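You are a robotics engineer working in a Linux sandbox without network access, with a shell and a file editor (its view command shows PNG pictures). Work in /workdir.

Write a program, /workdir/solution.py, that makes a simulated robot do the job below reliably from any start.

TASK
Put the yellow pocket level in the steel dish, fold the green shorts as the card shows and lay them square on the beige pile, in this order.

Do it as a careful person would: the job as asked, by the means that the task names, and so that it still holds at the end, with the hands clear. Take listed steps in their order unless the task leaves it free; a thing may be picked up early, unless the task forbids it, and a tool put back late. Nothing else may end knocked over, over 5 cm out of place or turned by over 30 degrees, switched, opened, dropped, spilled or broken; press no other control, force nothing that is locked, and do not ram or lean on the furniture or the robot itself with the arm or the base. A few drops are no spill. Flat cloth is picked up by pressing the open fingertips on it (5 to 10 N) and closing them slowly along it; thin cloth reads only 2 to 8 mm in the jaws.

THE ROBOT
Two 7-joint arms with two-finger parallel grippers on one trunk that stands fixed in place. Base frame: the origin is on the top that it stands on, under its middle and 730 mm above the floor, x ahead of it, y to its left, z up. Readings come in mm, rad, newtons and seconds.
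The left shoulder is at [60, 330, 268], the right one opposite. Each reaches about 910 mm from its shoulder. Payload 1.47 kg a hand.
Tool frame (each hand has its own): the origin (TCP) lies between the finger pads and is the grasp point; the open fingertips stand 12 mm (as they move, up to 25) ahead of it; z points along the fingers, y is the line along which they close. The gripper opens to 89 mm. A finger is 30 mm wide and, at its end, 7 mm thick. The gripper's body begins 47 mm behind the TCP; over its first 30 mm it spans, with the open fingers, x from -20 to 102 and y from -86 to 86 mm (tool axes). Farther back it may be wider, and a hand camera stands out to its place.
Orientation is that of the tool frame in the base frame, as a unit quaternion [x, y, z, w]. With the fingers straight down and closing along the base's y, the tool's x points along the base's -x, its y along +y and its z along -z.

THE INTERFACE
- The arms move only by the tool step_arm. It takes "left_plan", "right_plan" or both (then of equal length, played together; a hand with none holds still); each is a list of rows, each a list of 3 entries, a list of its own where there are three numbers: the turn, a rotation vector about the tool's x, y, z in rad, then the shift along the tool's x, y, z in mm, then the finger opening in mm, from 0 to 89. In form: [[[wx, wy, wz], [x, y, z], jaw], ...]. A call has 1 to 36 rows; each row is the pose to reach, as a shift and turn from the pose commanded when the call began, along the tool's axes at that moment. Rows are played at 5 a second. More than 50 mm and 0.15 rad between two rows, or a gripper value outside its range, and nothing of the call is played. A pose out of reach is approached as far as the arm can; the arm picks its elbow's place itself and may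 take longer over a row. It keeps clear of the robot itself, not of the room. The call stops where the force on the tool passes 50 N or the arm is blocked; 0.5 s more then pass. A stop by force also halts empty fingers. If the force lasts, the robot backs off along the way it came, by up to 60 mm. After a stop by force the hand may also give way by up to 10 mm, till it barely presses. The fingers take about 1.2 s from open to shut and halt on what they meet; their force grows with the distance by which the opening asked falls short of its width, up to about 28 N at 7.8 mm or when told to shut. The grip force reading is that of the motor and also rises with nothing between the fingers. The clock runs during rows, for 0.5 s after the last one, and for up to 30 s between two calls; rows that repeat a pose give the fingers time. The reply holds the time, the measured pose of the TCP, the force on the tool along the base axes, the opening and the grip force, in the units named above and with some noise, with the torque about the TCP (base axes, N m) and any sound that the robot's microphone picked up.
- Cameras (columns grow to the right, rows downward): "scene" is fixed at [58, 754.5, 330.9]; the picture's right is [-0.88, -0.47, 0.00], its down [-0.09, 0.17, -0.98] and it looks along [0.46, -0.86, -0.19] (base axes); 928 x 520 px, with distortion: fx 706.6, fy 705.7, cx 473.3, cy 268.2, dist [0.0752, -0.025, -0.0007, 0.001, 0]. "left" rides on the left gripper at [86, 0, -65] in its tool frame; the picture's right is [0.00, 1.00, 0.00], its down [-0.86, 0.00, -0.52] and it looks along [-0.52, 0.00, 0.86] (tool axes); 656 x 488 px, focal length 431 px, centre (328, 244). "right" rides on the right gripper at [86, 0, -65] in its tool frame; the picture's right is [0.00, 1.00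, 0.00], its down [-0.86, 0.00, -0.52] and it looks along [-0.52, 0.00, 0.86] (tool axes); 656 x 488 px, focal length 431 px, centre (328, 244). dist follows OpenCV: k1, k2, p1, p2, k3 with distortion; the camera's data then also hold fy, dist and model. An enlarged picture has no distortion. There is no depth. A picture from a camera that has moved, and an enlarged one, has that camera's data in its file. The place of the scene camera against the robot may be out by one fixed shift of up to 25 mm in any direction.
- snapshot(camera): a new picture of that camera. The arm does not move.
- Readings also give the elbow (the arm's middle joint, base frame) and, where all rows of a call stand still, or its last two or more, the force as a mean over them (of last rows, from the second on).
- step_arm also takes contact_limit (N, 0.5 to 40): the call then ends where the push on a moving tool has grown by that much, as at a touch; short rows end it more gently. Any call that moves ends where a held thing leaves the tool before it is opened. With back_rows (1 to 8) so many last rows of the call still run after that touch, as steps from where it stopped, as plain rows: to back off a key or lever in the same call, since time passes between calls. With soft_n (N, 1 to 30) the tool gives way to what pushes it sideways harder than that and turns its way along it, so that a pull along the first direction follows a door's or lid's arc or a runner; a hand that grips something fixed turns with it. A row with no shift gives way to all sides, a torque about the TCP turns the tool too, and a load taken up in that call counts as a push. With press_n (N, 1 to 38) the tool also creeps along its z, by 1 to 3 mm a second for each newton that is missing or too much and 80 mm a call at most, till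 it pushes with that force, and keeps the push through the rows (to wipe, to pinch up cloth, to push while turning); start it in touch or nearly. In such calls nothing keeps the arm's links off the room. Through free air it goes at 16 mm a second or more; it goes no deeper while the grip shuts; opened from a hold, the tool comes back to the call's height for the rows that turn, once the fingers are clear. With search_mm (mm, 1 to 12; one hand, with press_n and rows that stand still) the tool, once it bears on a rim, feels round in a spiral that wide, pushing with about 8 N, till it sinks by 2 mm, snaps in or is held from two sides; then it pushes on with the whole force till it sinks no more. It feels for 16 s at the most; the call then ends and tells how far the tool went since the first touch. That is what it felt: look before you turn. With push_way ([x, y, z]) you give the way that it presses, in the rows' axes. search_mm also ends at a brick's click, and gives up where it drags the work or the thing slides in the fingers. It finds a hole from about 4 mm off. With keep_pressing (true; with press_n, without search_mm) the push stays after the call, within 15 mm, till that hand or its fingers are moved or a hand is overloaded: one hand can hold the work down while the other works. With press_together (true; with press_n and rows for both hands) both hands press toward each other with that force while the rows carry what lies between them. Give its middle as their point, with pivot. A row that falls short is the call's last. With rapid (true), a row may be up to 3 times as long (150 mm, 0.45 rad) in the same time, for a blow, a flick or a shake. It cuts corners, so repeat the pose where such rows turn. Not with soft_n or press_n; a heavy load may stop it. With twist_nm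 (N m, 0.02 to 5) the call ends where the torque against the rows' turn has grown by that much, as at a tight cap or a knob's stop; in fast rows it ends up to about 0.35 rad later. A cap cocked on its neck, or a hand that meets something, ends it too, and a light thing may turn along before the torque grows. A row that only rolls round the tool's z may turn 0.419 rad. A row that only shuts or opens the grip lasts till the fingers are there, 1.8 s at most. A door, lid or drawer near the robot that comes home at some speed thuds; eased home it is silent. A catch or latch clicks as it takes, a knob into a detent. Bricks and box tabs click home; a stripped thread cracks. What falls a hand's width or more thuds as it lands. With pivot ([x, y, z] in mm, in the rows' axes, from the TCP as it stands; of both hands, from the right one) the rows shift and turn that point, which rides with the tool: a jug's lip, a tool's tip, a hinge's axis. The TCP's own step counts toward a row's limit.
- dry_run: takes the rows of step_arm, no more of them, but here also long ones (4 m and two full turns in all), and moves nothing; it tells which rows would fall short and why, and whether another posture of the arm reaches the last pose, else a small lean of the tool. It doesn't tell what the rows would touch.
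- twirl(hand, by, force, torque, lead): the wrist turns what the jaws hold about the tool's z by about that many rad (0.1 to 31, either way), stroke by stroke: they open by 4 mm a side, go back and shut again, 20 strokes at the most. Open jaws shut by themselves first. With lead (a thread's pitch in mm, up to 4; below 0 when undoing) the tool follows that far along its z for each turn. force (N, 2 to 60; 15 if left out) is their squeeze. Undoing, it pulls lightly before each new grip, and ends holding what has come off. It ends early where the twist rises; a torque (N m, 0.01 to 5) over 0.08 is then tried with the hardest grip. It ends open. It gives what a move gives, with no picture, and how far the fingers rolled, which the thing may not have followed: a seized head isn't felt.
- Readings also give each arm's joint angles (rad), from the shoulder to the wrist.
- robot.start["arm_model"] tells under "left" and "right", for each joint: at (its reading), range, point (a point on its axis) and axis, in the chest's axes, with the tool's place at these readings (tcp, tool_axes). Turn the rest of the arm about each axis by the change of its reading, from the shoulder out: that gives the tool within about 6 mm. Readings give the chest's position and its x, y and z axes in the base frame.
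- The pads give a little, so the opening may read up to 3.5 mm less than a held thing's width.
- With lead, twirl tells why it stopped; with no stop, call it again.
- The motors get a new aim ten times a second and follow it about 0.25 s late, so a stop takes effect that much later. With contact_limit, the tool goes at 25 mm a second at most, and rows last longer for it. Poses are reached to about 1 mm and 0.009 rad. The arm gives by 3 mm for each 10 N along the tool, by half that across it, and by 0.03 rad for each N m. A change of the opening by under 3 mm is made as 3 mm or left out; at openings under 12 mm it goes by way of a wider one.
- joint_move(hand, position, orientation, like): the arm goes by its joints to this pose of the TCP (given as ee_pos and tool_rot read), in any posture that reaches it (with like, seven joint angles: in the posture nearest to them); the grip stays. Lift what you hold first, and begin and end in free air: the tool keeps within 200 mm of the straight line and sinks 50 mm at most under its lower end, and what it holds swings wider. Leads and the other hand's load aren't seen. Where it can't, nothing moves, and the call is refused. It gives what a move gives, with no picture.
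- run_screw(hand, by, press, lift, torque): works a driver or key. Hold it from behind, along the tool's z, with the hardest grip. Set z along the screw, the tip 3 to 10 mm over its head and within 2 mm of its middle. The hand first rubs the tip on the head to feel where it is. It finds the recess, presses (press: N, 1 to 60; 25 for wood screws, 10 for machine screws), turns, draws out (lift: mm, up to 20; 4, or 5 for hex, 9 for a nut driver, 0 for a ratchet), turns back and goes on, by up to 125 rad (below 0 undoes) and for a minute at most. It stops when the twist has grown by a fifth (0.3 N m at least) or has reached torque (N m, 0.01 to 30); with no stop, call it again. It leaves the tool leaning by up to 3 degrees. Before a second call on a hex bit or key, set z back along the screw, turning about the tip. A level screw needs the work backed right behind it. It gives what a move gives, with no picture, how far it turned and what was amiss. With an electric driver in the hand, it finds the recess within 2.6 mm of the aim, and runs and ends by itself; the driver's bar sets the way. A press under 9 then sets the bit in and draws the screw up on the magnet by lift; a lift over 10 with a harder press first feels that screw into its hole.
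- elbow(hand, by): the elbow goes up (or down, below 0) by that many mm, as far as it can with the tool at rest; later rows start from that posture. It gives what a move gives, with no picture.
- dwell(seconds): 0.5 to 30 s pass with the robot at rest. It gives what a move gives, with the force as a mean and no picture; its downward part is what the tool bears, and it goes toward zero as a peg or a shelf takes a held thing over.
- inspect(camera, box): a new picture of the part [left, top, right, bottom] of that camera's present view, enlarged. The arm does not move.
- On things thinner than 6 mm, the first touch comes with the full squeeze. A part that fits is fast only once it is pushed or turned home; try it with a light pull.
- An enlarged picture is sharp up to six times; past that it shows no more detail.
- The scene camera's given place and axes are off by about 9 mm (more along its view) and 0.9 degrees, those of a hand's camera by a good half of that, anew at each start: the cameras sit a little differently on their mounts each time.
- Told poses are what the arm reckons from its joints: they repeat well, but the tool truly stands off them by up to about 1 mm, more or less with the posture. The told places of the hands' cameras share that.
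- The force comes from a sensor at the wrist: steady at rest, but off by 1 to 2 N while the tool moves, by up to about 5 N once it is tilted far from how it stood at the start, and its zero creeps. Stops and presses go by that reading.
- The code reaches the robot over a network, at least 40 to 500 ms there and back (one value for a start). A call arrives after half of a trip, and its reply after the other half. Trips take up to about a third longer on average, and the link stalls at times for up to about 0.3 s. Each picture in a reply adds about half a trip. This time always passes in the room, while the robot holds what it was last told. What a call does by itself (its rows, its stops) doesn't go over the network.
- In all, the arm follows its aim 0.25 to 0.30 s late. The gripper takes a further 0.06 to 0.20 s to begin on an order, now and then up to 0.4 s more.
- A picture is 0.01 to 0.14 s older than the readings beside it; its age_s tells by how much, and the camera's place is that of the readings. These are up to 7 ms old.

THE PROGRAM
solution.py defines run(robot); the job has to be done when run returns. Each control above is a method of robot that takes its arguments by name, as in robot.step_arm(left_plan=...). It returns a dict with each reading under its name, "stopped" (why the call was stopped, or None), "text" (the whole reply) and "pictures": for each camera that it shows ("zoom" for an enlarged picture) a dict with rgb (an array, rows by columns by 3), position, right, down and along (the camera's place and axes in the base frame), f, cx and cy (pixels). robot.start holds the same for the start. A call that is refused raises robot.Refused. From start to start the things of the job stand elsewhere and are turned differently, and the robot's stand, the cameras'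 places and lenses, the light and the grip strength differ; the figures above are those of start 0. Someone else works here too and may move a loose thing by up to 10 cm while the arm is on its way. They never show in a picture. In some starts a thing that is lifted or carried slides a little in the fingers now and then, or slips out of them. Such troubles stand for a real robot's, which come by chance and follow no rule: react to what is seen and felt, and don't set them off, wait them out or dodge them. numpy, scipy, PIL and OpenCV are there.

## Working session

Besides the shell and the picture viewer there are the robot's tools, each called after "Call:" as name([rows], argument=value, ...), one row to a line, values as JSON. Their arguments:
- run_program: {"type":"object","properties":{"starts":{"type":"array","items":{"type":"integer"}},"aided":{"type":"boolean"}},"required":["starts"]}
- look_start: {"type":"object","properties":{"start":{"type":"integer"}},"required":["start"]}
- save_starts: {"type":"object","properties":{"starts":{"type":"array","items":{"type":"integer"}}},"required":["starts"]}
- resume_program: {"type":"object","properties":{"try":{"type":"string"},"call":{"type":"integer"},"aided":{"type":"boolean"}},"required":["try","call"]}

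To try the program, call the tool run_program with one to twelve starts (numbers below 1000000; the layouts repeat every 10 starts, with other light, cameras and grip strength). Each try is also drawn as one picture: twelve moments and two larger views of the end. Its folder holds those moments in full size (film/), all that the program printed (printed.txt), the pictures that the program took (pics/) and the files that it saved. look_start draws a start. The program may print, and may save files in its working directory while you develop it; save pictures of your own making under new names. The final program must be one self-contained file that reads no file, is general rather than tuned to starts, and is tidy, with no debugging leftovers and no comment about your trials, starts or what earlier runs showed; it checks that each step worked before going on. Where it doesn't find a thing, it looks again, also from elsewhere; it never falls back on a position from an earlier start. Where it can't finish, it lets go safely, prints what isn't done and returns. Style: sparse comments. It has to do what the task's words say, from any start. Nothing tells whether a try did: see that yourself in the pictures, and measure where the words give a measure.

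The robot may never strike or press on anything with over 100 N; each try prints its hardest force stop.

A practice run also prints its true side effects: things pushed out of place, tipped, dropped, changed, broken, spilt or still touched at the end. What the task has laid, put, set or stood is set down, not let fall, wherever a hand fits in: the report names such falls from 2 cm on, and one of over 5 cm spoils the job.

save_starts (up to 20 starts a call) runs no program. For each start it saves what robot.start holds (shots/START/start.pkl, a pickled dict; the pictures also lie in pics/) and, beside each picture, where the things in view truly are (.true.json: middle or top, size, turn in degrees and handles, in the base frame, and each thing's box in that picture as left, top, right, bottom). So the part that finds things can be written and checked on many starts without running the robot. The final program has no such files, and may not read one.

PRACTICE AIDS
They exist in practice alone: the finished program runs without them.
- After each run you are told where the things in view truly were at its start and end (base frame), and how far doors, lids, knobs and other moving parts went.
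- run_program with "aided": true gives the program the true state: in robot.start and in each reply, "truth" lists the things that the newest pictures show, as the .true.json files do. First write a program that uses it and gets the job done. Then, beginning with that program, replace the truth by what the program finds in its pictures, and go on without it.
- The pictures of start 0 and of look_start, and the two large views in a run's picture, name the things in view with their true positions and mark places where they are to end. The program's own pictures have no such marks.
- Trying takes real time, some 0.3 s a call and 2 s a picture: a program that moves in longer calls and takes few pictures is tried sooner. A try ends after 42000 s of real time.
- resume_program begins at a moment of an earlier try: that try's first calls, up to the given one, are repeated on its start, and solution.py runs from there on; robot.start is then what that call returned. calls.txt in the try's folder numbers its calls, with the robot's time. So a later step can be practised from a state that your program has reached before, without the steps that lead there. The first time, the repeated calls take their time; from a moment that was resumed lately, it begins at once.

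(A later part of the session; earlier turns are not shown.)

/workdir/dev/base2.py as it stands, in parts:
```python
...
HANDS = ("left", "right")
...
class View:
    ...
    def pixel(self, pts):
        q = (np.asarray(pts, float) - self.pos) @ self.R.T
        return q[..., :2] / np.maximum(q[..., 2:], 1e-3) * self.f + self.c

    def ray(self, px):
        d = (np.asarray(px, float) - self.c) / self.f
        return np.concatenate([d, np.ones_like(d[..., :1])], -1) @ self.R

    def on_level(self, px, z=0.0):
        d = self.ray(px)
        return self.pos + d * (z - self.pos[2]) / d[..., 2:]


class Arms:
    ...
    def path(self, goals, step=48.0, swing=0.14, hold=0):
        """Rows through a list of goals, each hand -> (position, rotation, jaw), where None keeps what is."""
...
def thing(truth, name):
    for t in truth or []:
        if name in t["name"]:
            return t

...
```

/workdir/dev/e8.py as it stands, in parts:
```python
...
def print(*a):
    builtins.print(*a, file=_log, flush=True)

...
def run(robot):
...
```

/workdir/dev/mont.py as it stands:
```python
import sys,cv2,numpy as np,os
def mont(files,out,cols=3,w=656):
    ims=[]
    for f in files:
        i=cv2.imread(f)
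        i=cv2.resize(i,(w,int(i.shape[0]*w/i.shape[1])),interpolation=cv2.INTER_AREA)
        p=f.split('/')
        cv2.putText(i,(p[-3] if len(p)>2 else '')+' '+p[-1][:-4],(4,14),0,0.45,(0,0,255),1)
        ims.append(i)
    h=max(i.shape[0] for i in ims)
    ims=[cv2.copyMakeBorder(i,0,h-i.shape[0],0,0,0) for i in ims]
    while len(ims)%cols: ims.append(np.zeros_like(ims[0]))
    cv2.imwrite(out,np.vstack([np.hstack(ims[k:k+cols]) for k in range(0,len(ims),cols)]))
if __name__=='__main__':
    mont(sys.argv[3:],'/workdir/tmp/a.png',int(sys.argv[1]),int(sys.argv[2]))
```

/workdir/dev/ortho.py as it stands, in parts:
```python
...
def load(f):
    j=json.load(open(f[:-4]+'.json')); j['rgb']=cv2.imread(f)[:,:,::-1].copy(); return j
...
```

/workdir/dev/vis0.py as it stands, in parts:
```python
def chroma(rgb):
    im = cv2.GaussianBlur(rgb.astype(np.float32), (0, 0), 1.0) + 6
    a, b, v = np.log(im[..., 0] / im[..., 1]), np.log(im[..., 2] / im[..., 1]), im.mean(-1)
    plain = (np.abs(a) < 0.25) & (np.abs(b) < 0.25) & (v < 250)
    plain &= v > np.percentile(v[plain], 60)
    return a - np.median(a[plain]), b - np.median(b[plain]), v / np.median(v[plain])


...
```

```bash
cd /workdir; for s in 16 36 46 56 66 76 106 116; do echo "== $s $(head -1 runs/015_start$s/log.txt)"; grep -e "^pinched" -e "^hung" -e "^span" -e "^apex" -e "stopped" -e '!!' -e "^laid" runs/015_start$s/log.txt | python3 -c "
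import sys,re
out=[]
for l in sys.stdin:
    g=re.findall(r'gap ([\d.]+) F \[(.*?)\]',l)
    if g: out.append(l.split(' t=')[0]+' '+'/'.join(x[0] for x in g)+' F%.0f'%max(abs(float(v)) for x in g for v in x[1].split(',')[:2]))
    else: out.append(l.strip()[:90])
print('; '.join(out))"; done; ls runs/015_start46/pics/*.png | xargs -n1 basename | tr '\n' ' '
```

```text
== 16 variant 1 sequential False grip 28 56 profile [(200, 600)] C 10 0
pinched 7.7/5.3 F1; hung 1 5.3/5.3 F4; laid 1 5.3/5.3 F1; pinched 13.2/4.1 F2; hung 2 12.0/3.6 F1; span 411 12.0/3.6 F2; span 419 12.0/3.6 F2; span 427 12.0/3.6 F3; laid 2 12.0/3.6 F3; !! right hand : row 13 (row 13: the arm would meet the other arm; short by 5.0 mm and 0.0 ; stopped: stopped in row 14 (left hand): the arm was blocked (hand on the other arm); the c; !! left hand : row 1 (row 1: joint 4 at its end ; short by 0.0 mm and 0.0 rad); pinched 55.7/55.9 F6; !! left hand : row 1 (row 1: joint 4 at its end ; short by 21.0 mm and 0.0 rad); apex 0.0/0.0 F1; !! left hand : row 1 (row 1: joint 4 at its end ; short by 33.0 mm and 0.0 rad); laid 3 0.0/0.0 F0; !! left hand : row 4 (row 4: the arm would meet the robot's body; short by 25.0 mm and 0.0
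== 36 variant 3 sequential False grip 28 56 profile [(200, 600)] C 10 20
stopped: stopped in row 9 (right hand): the held thing left the tool; the commanded pose i; pinched 10.0/4.8 F1; hung 1 5.9/4.4 F4; laid 1 5.9/4.4 F0; pinched 8.9/8.9 F2; hung 2 7.8/3.0 F0; span 413 7.8/3.0 F1; span 421 7.8/3.0 F2; span 429 7.8/3.0 F3; laid 2 7.8/3.0 F2; pinched 5.9/10.4 F2; stopped: stopped in row 11 (right hand): the held thing left the tool; the commanded pose ; apex 5.5/0.0 F1; laid 3 5.5/0.0 F2
== 46 variant 4 sequential False grip 18 64 profile [(190, 595), (290, 470), (290, 330)] C 10 0
pinched 5.3/3.9 F1; hung 1 4.8/3.9 F4; laid 1 4.8/3.9 F0; pinched 5.9/7.6 F1; hung 2 5.6/7.6 F0; span 420 5.6/7.6 F1; span 440 5.6/7.6 F1; span 448 5.6/7.6 F2; span 456 5.6/7.6 F2; laid 2 5.9/7.6 F2; pinched 9.5/3.6 F1; apex 5.3/3.6 F20; laid 3 5.3/3.6 F15; !! left hand : row 9 (row 9: the arm would meet the other arm; short by 37.0 mm and 0.035 ; pinched 0.0/2.0 F1; !! right hand : row 3 (row 3: the arm would meet the other arm; short by 37.0 mm and 0.122; hung 4 0.0/1.7 F0; !! right hand : row 1 (row 1: the arm would meet the other arm; short by 27.0 mm and 0.105; span 243 0.0/1.7 F0; !! right hand : row 1 (row 1: the arm would meet the other arm; short by 18.0 mm and 0.07 ; span 248 0.0/1.7 F0; laid 4 0.0/2.0 F1
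== 56 variant 5 sequential True grip 28 56 profile [(190, 595), (290, 470), (290, 330)] C 20 0
pinched 88.8/6.7 F1; pinched 6.7/4.0 F0; hung 1 3.6/4.0 F6; laid 1 3.6/4.0 F1; pinched 7.6/4.0 F2; hung 2 6.3/3.6 F1; span 420 6.3/3.6 F1; span 428 6.3/3.6 F2; span 436 6.3/3.6 F2; span 444 6.3/3.6 F3; laid 2 6.7/3.6 F2; pinched 4.4/7.1 F2; apex 4.4/4.8 F1; laid 3 4.4/4.8 F2; !! left hand : row 9 (row 9: the arm would meet the other arm; short by 40.0 mm and 0.052 ; pinched 0.0/0.0 F0; !! right hand : row 3 (row 3: the arm would meet the other arm; short by 25.0 mm and 0.087; hung 4 0.0/0.0 F0; !! right hand : row 1 (row 1: the arm would meet the other arm; short by 24.0 mm and 0.105; span 233 0.0/0.0 F0; !! right hand : row 1 (row 1: the arm would meet the other arm; short by 22.0 mm and 0.087; span 238 0.0/0.0 F0; laid 4 0.0/0.0 F0
== 66 variant 6 sequential False grip 18 64 profile [(190, 595), (290, 470), (290, 330)] C 10 20
pinched 4.8/3.7 F1; hung 1 4.8/3.1 F4; laid 1 4.4/3.1 F0; pinched 3.7/4.4 F1; hung 2 2.7/4.4 F1; span 419 2.7/4.4 F1; span 427 2.7/4.4 F2; span 435 2.7/4.4 F3; laid 2 2.7/4.4 F2; pinched 8.2/6.1 F2; apex 4.8/5.1 F22; laid 3 4.8/5.1 F14; !! right hand : row 1 (row 1: the arm can't take that pose from this posture; short by 0.0
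== 76 variant 7 sequential False grip 28 56 profile [(190, 595), (290, 470), (290, 330)] C 0 0
pinched 11.2/8.0 F2; hung 1 10.0/4.0 F4; laid 1 9.6/4.0 F0; pinched 7.2/4.4 F2; hung 2 4.8/4.0 F1; span 414 4.8/4.0 F2; span 422 4.8/4.0 F2; laid 2 5.2/4.0 F2; pinched 5.6/4.4 F2; apex 5.2/4.0 F20; laid 3 5.6/4.4 F12; !! left hand : row 9 (row 9: the arm would meet the other arm; short by 37.0 mm and 0.035 ; pinched 0.0/0.0 F0; !! right hand : row 3 (row 3: the arm would meet the other arm; short by 21.0 mm and 0.07 ; hung 4 0.0/0.0 F0; !! right hand : row 1 (row 1: the arm would meet the other arm; short by 25.0 mm and 0.105; span 239 0.0/0.0 F1; !! right hand : row 1 (row 1: the arm would meet the other arm; short by 17.0 mm and 0.07 ; span 244 0.0/0.0 F0; laid 4 0.0/0.0 F0
== 106 variant 10 sequential False grip 18 64 profile [(190, 595), (280, 335)] C 0 0
pinched 5.2/3.6 F1; hung 1 4.8/3.2 F4; laid 1 4.8/3.2 F1; pinched 6.8/8.0 F2; hung 2 4.8/3.6 F1; span 402 4.8/3.6 F2; span 410 4.8/3.6 F3; laid 2 4.8/3.6 F2; pinched 7.2/10.0 F1; stopped: stopped in row 13 (left hand): the held thing left the tool; the commanded pose i; apex 0.0/2.8 F1; laid 3 0.0/3.6 F2; !! left hand : row 9 (row 9: the arm would meet the other arm; short by 40.0 mm and 0.035 ; pinched 0.0/0.0 F0; !! right hand : row 3 (row 3: the arm would meet the other arm; short by 16.0 mm and 0.052; hung 4 0.0/0.0 F0; !! right hand : row 1 (row 1: the arm would meet the other arm; short by 25.0 mm and 0.105; span 236 0.0/0.0 F0; !! right hand : row 1 (row 1: the arm would meet the other arm; short by 13.0 mm and 0.052; span 241 0.0/0.0 F0; laid 4 0.0/0.0 F0
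== 116 variant 11 sequential True grip 28 56 profile [(190, 595), (280, 335)] C 10 0
pinched 88.9/4.4 F1; pinched 8.4/4.4 F2; hung 1 5.9/4.4 F5; laid 1 5.9/4.4 F1; pinched 7.3/3.3 F2; hung 2 6.4/2.9 F1; span 417 6.4/2.9 F2; span 425 6.4/2.9 F2; laid 2 6.4/2.9 F2; pinched 5.3/7.9 F8; stopped: stopped in row 12 (right hand): the held thing left the tool; the commanded pose ; apex 5.3/0.0 F1; laid 3 5.5/0.0 F2
000_left.png 000_right.png 000_scene.png 004_right.png 011_right.png 015_left.png 023_scene.png 024_right.png 025_left.png 032_left.png 035_left.png 037_right.png 047_scene.png 048_right.png 049_left.png 056_left.png 059_left.png 061_right.png 066_scene.png 067_right.png 068_left.png 074_left.png 084_scene.png 085_right.png 092_left.png 
```

```bash
cd /workdir; python3 - <<'E'
import glob,subprocess
fs=[]
for s in (6,46,76,116):
    L=sorted(glob.glob(f'runs/015_start{s}/pics/*left.png')); R=sorted(glob.glob(f'runs/015_start{s}/pics/*right.png')); S=sorted(glob.glob(f'runs/015_start{s}/pics/*scene.png'))
    n2=int(S[2].split('/')[-1][:3]); n3=int(S[3].split('/')[-1][:3])
    num=lambda f:int(f.split('/')[-1][:3])
    fs+=[[f for f in L if num(f)<n2][-1], S[2], [f for f in L if num(f)<n3][-1], [f for f in R if num(f)<n3][-1]]
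subprocess.run(['python3','dev/mont.py','4','480']+fs)
E
```

```text
(no output)
```

View /workdir/tmp/a.png

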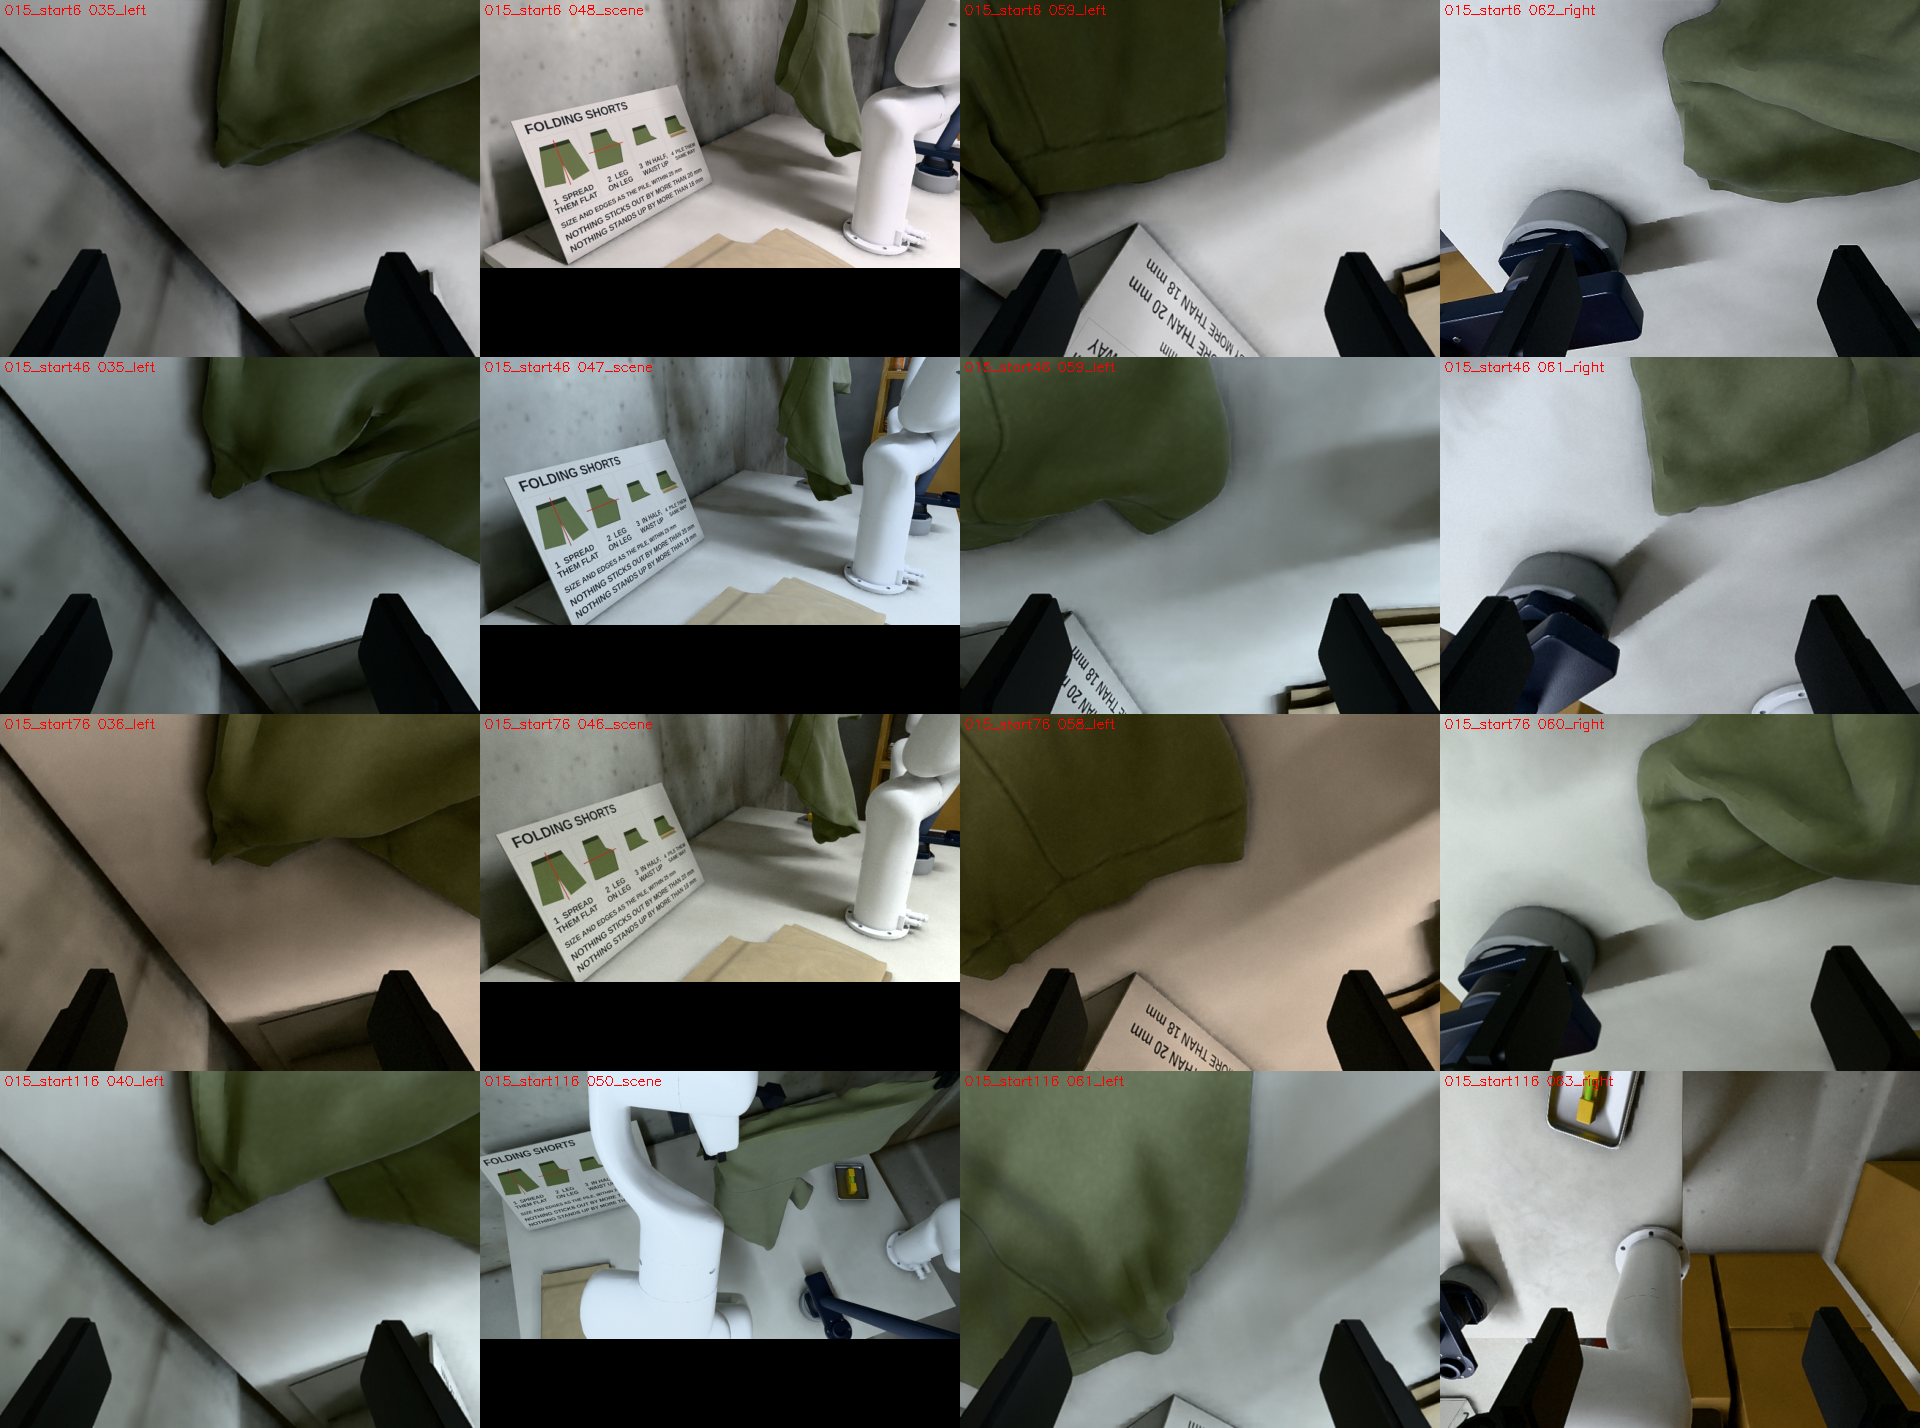

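```bash
cd /workdir; cat > dev/calib.py <<'E'
def calibrate(views):
    """How each hand camera really sits on its mount, from features seen in several views."""
    sift = cv2.SIFT_create(1500, contrastThreshold=0.02)
    found = []
    for v in views:
        keys, desc = sift.detectAndCompute(cv2.cvtColor(v.rgb, cv2.COLOR_RGB2GRAY), None)
        found.append((np.array([k.pt for k in keys]).reshape(-1, 2) - 0.25, desc))
    pairs = []
    for i, j in itertools.combinations(range(len(views)), 2):
        if min(len(found[i][0]), len(found[j][0])) > 1 and np.linalg.norm(views[i].pos - views[j].pos) > 60:
            good = [(m.queryIdx, m.trainIdx) for m, n in cv2.BFMatcher().knnMatch(found[i][1], found[j][1], 2) if m.distance < 0.75 * n.distance]
            if good:
                a, b = np.array(good).T
                pairs.append((views[i], views[j], found[i][0][a], found[j][0][b]))

    def misses(x):
        out = []
        for u, v, a, b in pairs:
            u, v = (w.mounted(x.reshape(2, 6)[HANDS.index(w.hand)]) for w in (u, v))
            ra, rb = u.ray(a), v.ray(b)
            normal = np.cross(ra, v.pos - u.pos)
            out.append((normal * rb).sum(1) / np.linalg.norm(normal, axis=1) * v.f)
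        return np.concatenate(out + [[]])

    x, spread = np.zeros(12), np.tile([0.006] * 3 + [3.5] * 3, 2)
    for gate in (14.0, 4.0, 1.5):
        keep = np.abs(misses(x)) < gate
        x = least_squares(lambda x: np.r_[misses(x)[keep], 0.5 * x / spread], x, x_scale=spread, loss="soft_l1", f_scale=gate / 4).x
    print(keep.sum(), len(keep), misses(x)[keep].std())
    return dict(zip(HANDS, x.reshape(2, 6)))
E
cat > dev/tcal.py <<'E'
import sys,glob,json,copy,itertools,time
sys.path.insert(0,'dev')
exec(open('dev/base2.py').read()); exec(open('dev/vis0.py').read()); exec(open('dev/calib.py').read())
from ortho import load
def mounted(self,x):
    v=copy.copy(self); v.pos=self.pos+x[3:]@self.R; v.R=Rot.from_rotvec(x[:3]).as_matrix()@self.R; return v
View.mounted=mounted
def V(f):
    v=View(load(f)); v.hand=f.split('_')[-1][:-4]; return v
np.set_printoptions(precision=2)
for s in range(20,30):
    fs=[f for f in sorted(glob.glob(f'runs/010_start{s}/pics/*.png')) if 'scene' not in f]
    vs=[V(f) for f in fs]; t=time.time()
    m=calibrate(vs)
    print(s,len(vs),*[(np.degrees(m[h][:3]),m[h][3:]) for h in HANDS],'%.1fs'%(time.time()-t))
    lv=thing(json.load(open(f'runs/010_start{s}/truth.json'))[0],'level') or thing(json.load(open(f'runs/010_start{s}/truth.json'))[1],'level')
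    for v in vs:
        a,b,_=chroma(v.rgb); y=((b<-0.9)&(a>0.0)).astype('u1')
        y=cv2.morphologyEx(y,cv2.MORPH_CLOSE,np.ones((9,9)))
        n,lab,st,ce=cv2.connectedComponentsWithStats(y)
        px=v.pixel(lv['centre'])
        if n<2 or not (40<px[0]<620 and 40<px[1]<400): continue
        k=1+np.argmin(np.linalg.norm(ce[1:]-px,axis=1)+1000*(st[1:,4]<200))
        c=cv2.convexHull(np.argwhere(lab==k)[:,::-1].astype('f4')); M=cv2.moments(c); c=[M['m10']/M['m00'],M['m01']/M['m00']]
        print('    ',v.hand,(v.on_level(c,16)-lv['centre'])[:2],(v.mounted(m[v.hand]).on_level(c,16)-lv['centre'])[:2])
E
python3 dev/tcal.py
```

```text
195 626 0.5242489224018364
20 7 (array([-0.07,  0.16,  0.22]), array([-2.8 ,  2.91,  6.47])) (array([-1.16,  0.18,  0.57]), array([-7.15, 14.88, 20.8 ])) 0.9s
     right [ 1.82 -4.03] [0.86 7.48]
174 618 0.5885502733085815
21 7 (array([ 0.85, -0.38,  0.49]), array([-5.92,  2.46,  0.43])) (array([-0.24, -0.1 ,  0.16]), array([-2.09,  5.2 ,  1.89])) 1.0s
     right [-1.99  1.22] [ 2.19 -0.61]
     right [ 6.02 -2.11] [ 2.53 -1.76]
     left [ 9.97 -5.49] [-0.66 -3.36]
172 761 0.4611622219866195
22 7 (array([-0.23,  0.42,  0.27]), array([ 1.56, -3.84,  5.7 ])) (array([ 0.07,  0.81, -0.79]), array([19.14, -2.93, 21.25])) 1.1s
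     right [-0.17  1.24] [  3.61 -15.58]
     left [-2.04 -8.94] [ 5.24 -3.43]
191 744 0.6798546157892907
23 7 (array([ 0.18,  0.66, -0.35]), array([ 4.31, -0.97,  5.34])) (array([ 1.42, -1.53,  0.06]), array([-15.25,  -8.6 ,  15.61])) 1.4s
     right [10.09 -0.53] [ 4.98 -9.67]
     left [ 4.05 -6.8 ] [ 3.08 -1.32]
230 673 0.5377556028893065
24 7 (array([ 0.47, -0.35, -0.46]), array([-8.54, -2.14,  3.73])) (array([-0.61, -0.07, -0.52]), array([-0.4 , -0.23, -4.87])) 1.2s
     right [-2.21 -1.98] [ 6.33 -0.55]
     left [ 4.77 -7.94] [ 0.12 -2.06]
181 776 0.5209269447088607
25 7 (array([-0.35, -0.07,  0.24]), array([3.01, 1.19, 3.36])) (array([-0.1 ,  0.12,  0.75]), array([-6.1 ,  6.56,  2.35])) 1.2s
     right [-7.    3.94] [ 0.11 -4.58]
     right [  8.72 -10.37] [ 0.87 -1.7 ]
     left [-1.93 -0.82] [ 1.43 -3.29]
213 680 0.4971352294185587
26 7 (array([0.13, 0.13, 0.23]), array([1.89, 2.54, 4.24])) (array([0.07, 0.3 , 1.16]), array([ 13.99,  -5.02, -28.23])) 1.1s
     right [ 0.47 -3.52] [-2.07 -2.52]
     left [ 2.74 -3.03] [-0.27 -2.67]
227 619 0.45423448994815735
27 7 (array([-0.09,  0.06, -0.04]), array([-0.11, -0.23, -1.75])) (array([0.22, 0.13, 0.09]), array([-2.78,  0.44, -5.82])) 0.9s
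     right [ 7.55 -7.88] [ 3.49 -2.35]
     left [7.84 2.49] [8.6  2.89]
231 1035 0.4037958640627934
28 7 (array([-0.08,  0.35,  0.17]), array([3.49, 1.91, 6.25])) (array([0.27, 3.63, 0.84]), array([32.8 ,  2.97, 17.28])) 1.3s
     right [ 20.44 -12.99] [13.3  -9.23]
     left [10.   6.5] [11.88  9.38]
142 451 0.5464595368882417
29 7 (array([-0.43, -0.07, -0.05]), array([-5.97,  2.21,  0.22])) (array([-0.48, -1.82, -0.99]), array([1.7 , 8.96, 2.35])) 1.1s
```

```bash
cd /workdir; ls; ls dev; wc -l dev/*.py; ls runs | tail -20
```

```text
__pycache__
dev
pics
runs
shots
solution.py
start0
tmp
base0.py
base1.py
base2.py
calib.py
col.py
devlib.py
e1.py
e2.py
e3.py
e4.py
e5.py
e6.py
e7.py
e8.py
last_e5_solution.py
lay.py
model.py
mont.py
ortho.py
tcal.py
v1.py
variants.py
vis0.py
   208 dev/base0.py
   216 dev/base1.py
   255 dev/base2.py
    30 dev/calib.py
    20 dev/col.py
    55 dev/devlib.py
    18 dev/e1.py
    25 dev/e2.py
    41 dev/e3.py
    58 dev/e4.py
   131 dev/e5.py
    15 dev/e6.py
   182 dev/e7.py
   200 dev/e8.py
   443 dev/last_e5_solution.py
    43 dev/lay.py
     1 dev/model.py
    15 dev/mont.py
    23 dev/ortho.py
    25 dev/tcal.py
    15 dev/v1.py
     4 dev/variants.py
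    36 dev/vis0.py
  2059 total
013_start56
013_start6
013_start66
013_start76
013_start86
013_start96
014_start26
014_start6
015_start106
015_start116
015_start16
015_start26
015_start36
015_start46
015_start56
015_start6
015_start66
015_start76
015_start86
015_start96
```

```bash
cd /workdir; cat dev/base2.py
```

```text
import time, pickle
import cv2
import numpy as np
from scipy.optimize import least_squares
from scipy.spatial.transform import Rotation as Rot

np.set_printoptions(precision=1, suppress=True, linewidth=200)
HANDS = ("left", "right")
OTHER = {"left": "right", "right": "left"}
SIDE = {"left": 1.0, "right": -1.0}
CAMERA_AT = np.array([86.0, 0.0, -65.0])
CAMERA_TILT = 31.15


def turn(axis, deg):
    return Rot.from_euler(axis, deg, degrees=True).as_matrix()


def tool(heading, tilt=0.0, roll=0.0):
    """Fingers down with the camera on the `heading` side; `tilt` swings the fingertips toward that side."""
    return turn("z", heading) @ np.diag([1.0, -1.0, -1.0]) @ turn("y", tilt) @ turn("x", roll)


def swung(R, toward, deg):
    """R with the fingertips swung toward a level direction."""
    d = unit(toward)
    return Rot.from_rotvec(np.radians(deg) * np.array([d[1], -d[0], 0.0])).as_matrix() @ R


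def wrap(deg):
    return (deg + 180.0) % 360.0 - 180.0


def unit(v):
    v = np.asarray(v, float)
    return v / (np.linalg.norm(v) + 1e-12)


def angle(v):
    return float(np.degrees(np.arctan2(v[1], v[0])))


def way(deg):
    return np.array([np.cos(np.radians(deg)), np.sin(np.radians(deg))])


def at(xy, z):
    return np.array([xy[0], xy[1], z], float)


class Chain:
    def __init__(self, start, hand):
        m = start["arm_model"][hand]
        chest = np.array(start["chest position"], float)
        self.side = SIDE[hand]
        self.q0 = np.array(m["at"])
        self.range = np.array(m["range"])
        self.points = np.array(m["point"]) + chest
        self.axes = np.array([unit(a) for a in m["axis"]])
        self.tcp = np.array(m["tcp"]) + chest
        self.frame = Rot.from_matrix(np.array(m["tool_axes"]).T).as_matrix()
        self.shoulder = self.points[0]

    def forward(self, q):
        R, t = np.eye(3), np.zeros(3)
        turns = Rot.from_rotvec(self.axes * (q - self.q0)[:, None]).as_matrix()
        for Rj, p in zip(turns, self.points):
            t = t + R @ (p - Rj @ p)
            R = R @ Rj
        return R @ self.tcp + t, R @ self.frame

    def bearing(self, p):
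        return angle(np.asarray(p)[:2] - self.shoulder[:2])

    def posture(self, p, R):
        """An elbow-up posture for a pose, and by how many mm it misses."""
        bearing = self.bearing(p - 200 * R[:, 2])
        level = Rot.align_vectors([[0, 0, -1.0]], [R[:, 2]])[0].as_matrix() @ R
        spin = wrap(angle(level[:, 0]) - bearing)
        rest = np.array([-self.side * np.radians(bearing), 0.0, 0.0, 1.2, 0.0, 1.2, self.side * np.radians(spin)])
        lo, hi = self.range[:, 0] + 0.06, self.range[:, 1] - 0.06
        rest = np.clip(rest, lo + 0.01, hi - 0.01)
        pull = np.array([0.5, 0.02, 1.0, 0.02, 0.1, 0.02, 0.05])

        def miss(q):
            tp, tR = self.forward(q)
            return np.r_[tp - p, 300 * Rot.from_matrix(tR.T @ R).as_rotvec(), pull * (q - rest)]

        fit = least_squares(miss, rest, bounds=(lo, hi), max_nfev=60)
        return fit.x, float(np.linalg.norm(fit.fun[:6]))


class View:
    def __init__(self, pic):
        self.rgb = np.asarray(pic["rgb"])
        self.pos = np.array(pic["position"], float)
        self.R = np.array([pic["right"], pic["down"], pic["along"]], float)
        self.f, self.c = float(pic["f"]), np.array([pic["cx"], pic["cy"]], float) - 0.5

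    def pixel(self, pts):
        q = (np.asarray(pts, float) - self.pos) @ self.R.T
        return q[..., :2] / np.maximum(q[..., 2:], 1e-3) * self.f + self.c

    def ray(self, px):
        d = (np.asarray(px, float) - self.c) / self.f
        return np.concatenate([d, np.ones_like(d[..., :1])], -1) @ self.R

    def on_level(self, px, z=0.0):
        d = self.ray(px)
        return self.pos + d * (z - self.pos[2]) / d[..., 2:]


class Arms:
    FAR, NEAR = 632.0, 128.0

    def __init__(self, robot):
        self.robot = robot
        self.last = robot.start
        self.chain = {h: Chain(robot.start if "arm_model" in robot.start else MODEL, h) for h in HANDS}
        self.jaw = {h: float(np.clip(self.last[h + "_finger_gap"], 0, 89)) for h in HANDS}
        for h in HANDS:
            if self.jaw[h] < 17: self.jaw[h] = 0
            if self.jaw[h] > 87: self.jaw[h] = 89
        self.cmd = {h: self.measured(h) for h in HANDS}
        self.short = False

    def measured(self, h):
        return np.array(self.last[h + "_ee_pos"], float), Rot.from_quat(self.last[h + "_tool_rot"]).as_matrix()

    def pos(self, h):
        return self.cmd[h][0].copy()

    def rot(self, h):
        return self.cmd[h][1]

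    def gap(self, h):
        return self.last[h + "_finger_gap"]

    def force(self, h):
        return np.array(self.last[h + "_force"], float)

    def excess(self, h, p, R):
        """By how much the wrist would be too far from (above 0) or too near to (below 0) the shoulder."""
        z = R[:, 2]
        d = p - 247 * z - self.chain[h].shoulder
        along = d @ z
        far = np.hypot(along, np.linalg.norm(d - along * z) - 76) - self.FAR
        near = np.hypot(d[0], d[1]) - 76 * abs(z[2]) - self.NEAR + max(0.0, 0.15 * d[2])
        return far if far > 0 else min(near, 0.0)

    def lean(self, h, p, R):
        """The orientation nearest to R with which the arm reaches p."""
        sign = np.sign(self.excess(h, p, R))
        if sign == 0:
            return R
        out = p[:2] - self.chain[h].shoulder[:2]
        lo, hi = 0.0, 50.0
        for _ in range(8):
            mid = (lo + hi) / 2
            lo, hi = (mid, hi) if sign * self.excess(h, p, swung(R, out, sign * mid)) > 0 else (lo, mid)
        return swung(R, out, sign * hi)

    def rows(self, h, poses):
        p0, R0 = self.cmd[h]
        return [[Rot.from_matrix(R0.T @ R).as_rotvec().tolist(), (R0.T @ (p - p0)).tolist(), float(j)] for p, R, j in poses]

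    def play(self, plans, **kw):
        n = max(len(v) for v in plans.values())
        for i in range(0, n, 36):
            self.last = self.robot.step_arm(**{h + "_plan": self.rows(h, v[i:i + 36]) for h, v in plans.items()}, **kw)
            self.short = "out of reach" in self.last["text"]
            for h, v in plans.items():
                p, R, self.jaw[h] = v[i:i + 36][-1]
                self.cmd[h] = self.measured(h) if self.short or self.last["stopped"] or "press_n" in kw else (np.array(p, float), R)
            for l in self.last["text"].split("\n"):
                if "reach" in l or "sound" in l: print("   !!", l.replace("out of reach, approached as far as the arm can", "").replace("(1 is at the shoulder)", ""))
            if self.last["stopped"]:
                print("   stopped:", self.last["stopped"])
            if self.last["stopped"] or self.short:
                return False
        return True

    def path(self, goals, step=48.0, swing=0.14, hold=0):
        """Rows through a list of goals, each hand -> (position, rotation, jaw), where None keeps what is."""
        hands = sorted({h for g in goals for h in g})
        cur = {h: (*self.cmd[h], self.jaw[h]) for h in hands}
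        out = {h: [] for h in hands}
        for goal in goals:
            nxt = {}
            for h in hands:
                g = (tuple(goal.get(h, ())) + (None,) * 3)[:3]
                p, R, j = (c if v is None else np.array(v, float) for c, v in zip(cur[h], g))
                nxt[h] = p, self.lean(h, p, R), j
            rv = {h: Rot.from_matrix(cur[h][1].T @ nxt[h][1]).as_rotvec() for h in hands}
            n = max(1, *(int(np.ceil(max(np.linalg.norm(nxt[h][0] - cur[h][0]) / step, np.linalg.norm(rv[h]) / swing))) for h in hands))
            while True:
                leg = {h: [] for h in hands}
                for h in hands:
                    for t in np.arange(1, n + 1) / n:
                        p = cur[h][0] + t * (nxt[h][0] - cur[h][0])
                        R = self.lean(h, p, cur[h][1] @ Rot.from_rotvec(t * rv[h]).as_matrix())
                        leg[h].append((p, R, float(cur[h][2] + t * (nxt[h][2] - cur[h][2]))))
                worst = max(Rot.from_matrix(a[1].T @ b[1]).magnitude() for h in hands for a, b in zip([cur[h]] + leg[h], leg[h]))
                if worst <= swing * 1.04 or n > 80:
                    break
                n += 1 + n // 5
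            for h in hands:
                out[h] += leg[h]
                cur[h] = leg[h][-1]
        return {h: v + [v[-1]] * hold for h, v in out.items()}

    def go(self, *goals, step=48.0, swing=0.14, hold=0, **kw):
        return self.play(self.path(goals, step, swing, hold), **kw)

    def to(self, h, p=None, R=None, jaw=None, **kw):
        return self.go({h: (p, R, jaw)}, **kw)

    def jump(self, h, p, R):
        p = np.array(p, float)
        R = self.lean(h, p, R)
        q, miss = self.chain[h].posture(p, R)
        if miss > 3: print("   jump miss", miss)
        try:
            self.last = self.robot.joint_move(hand=h, position=p.tolist(), orientation=Rot.from_matrix(R).as_quat().tolist(), like=q.tolist())
        except self.robot.Refused as e:
            print("   refused", e)
            return False
        self.cmd[h] = self.measured(h)
        return True

    def look(self, cam):
        r = self.robot.snapshot(camera=cam)
        self.truth = r.get("truth")
        return View(r["pictures"][cam])

    def aim(self, eye, target, up=(0, 0, 1.0)):
        """Tool pose that puts the hand camera at eye, looking at target, on the `up` side of the hand."""
        along = unit(np.array(target, float) - eye)
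        top = unit(np.array(up, float) - along * (along @ np.array(up, float)))
        R = np.array([top, np.cross(along, top), along]).T @ turn("y", CAMERA_TILT)
        return np.array(eye, float) - R @ CAMERA_AT, R

    def show(self, tag=""):
        print(tag, "t=%.1f real=%.0f" % (self.last["time_s"], time.time() - T0), *["| %s %s gap %.1f F %s" % (h[0], self.measured(h)[0].round().astype(int).tolist(), self.gap(h), self.force(h).round(1).tolist()) for h in HANDS])

    def joints(self):
        print("   q", self.last["left_joint angles"], self.last["right_joint angles"])


def thing(truth, name):
    for t in truth or []:
        if name in t["name"]:
            return t

T0 = time.time()
```

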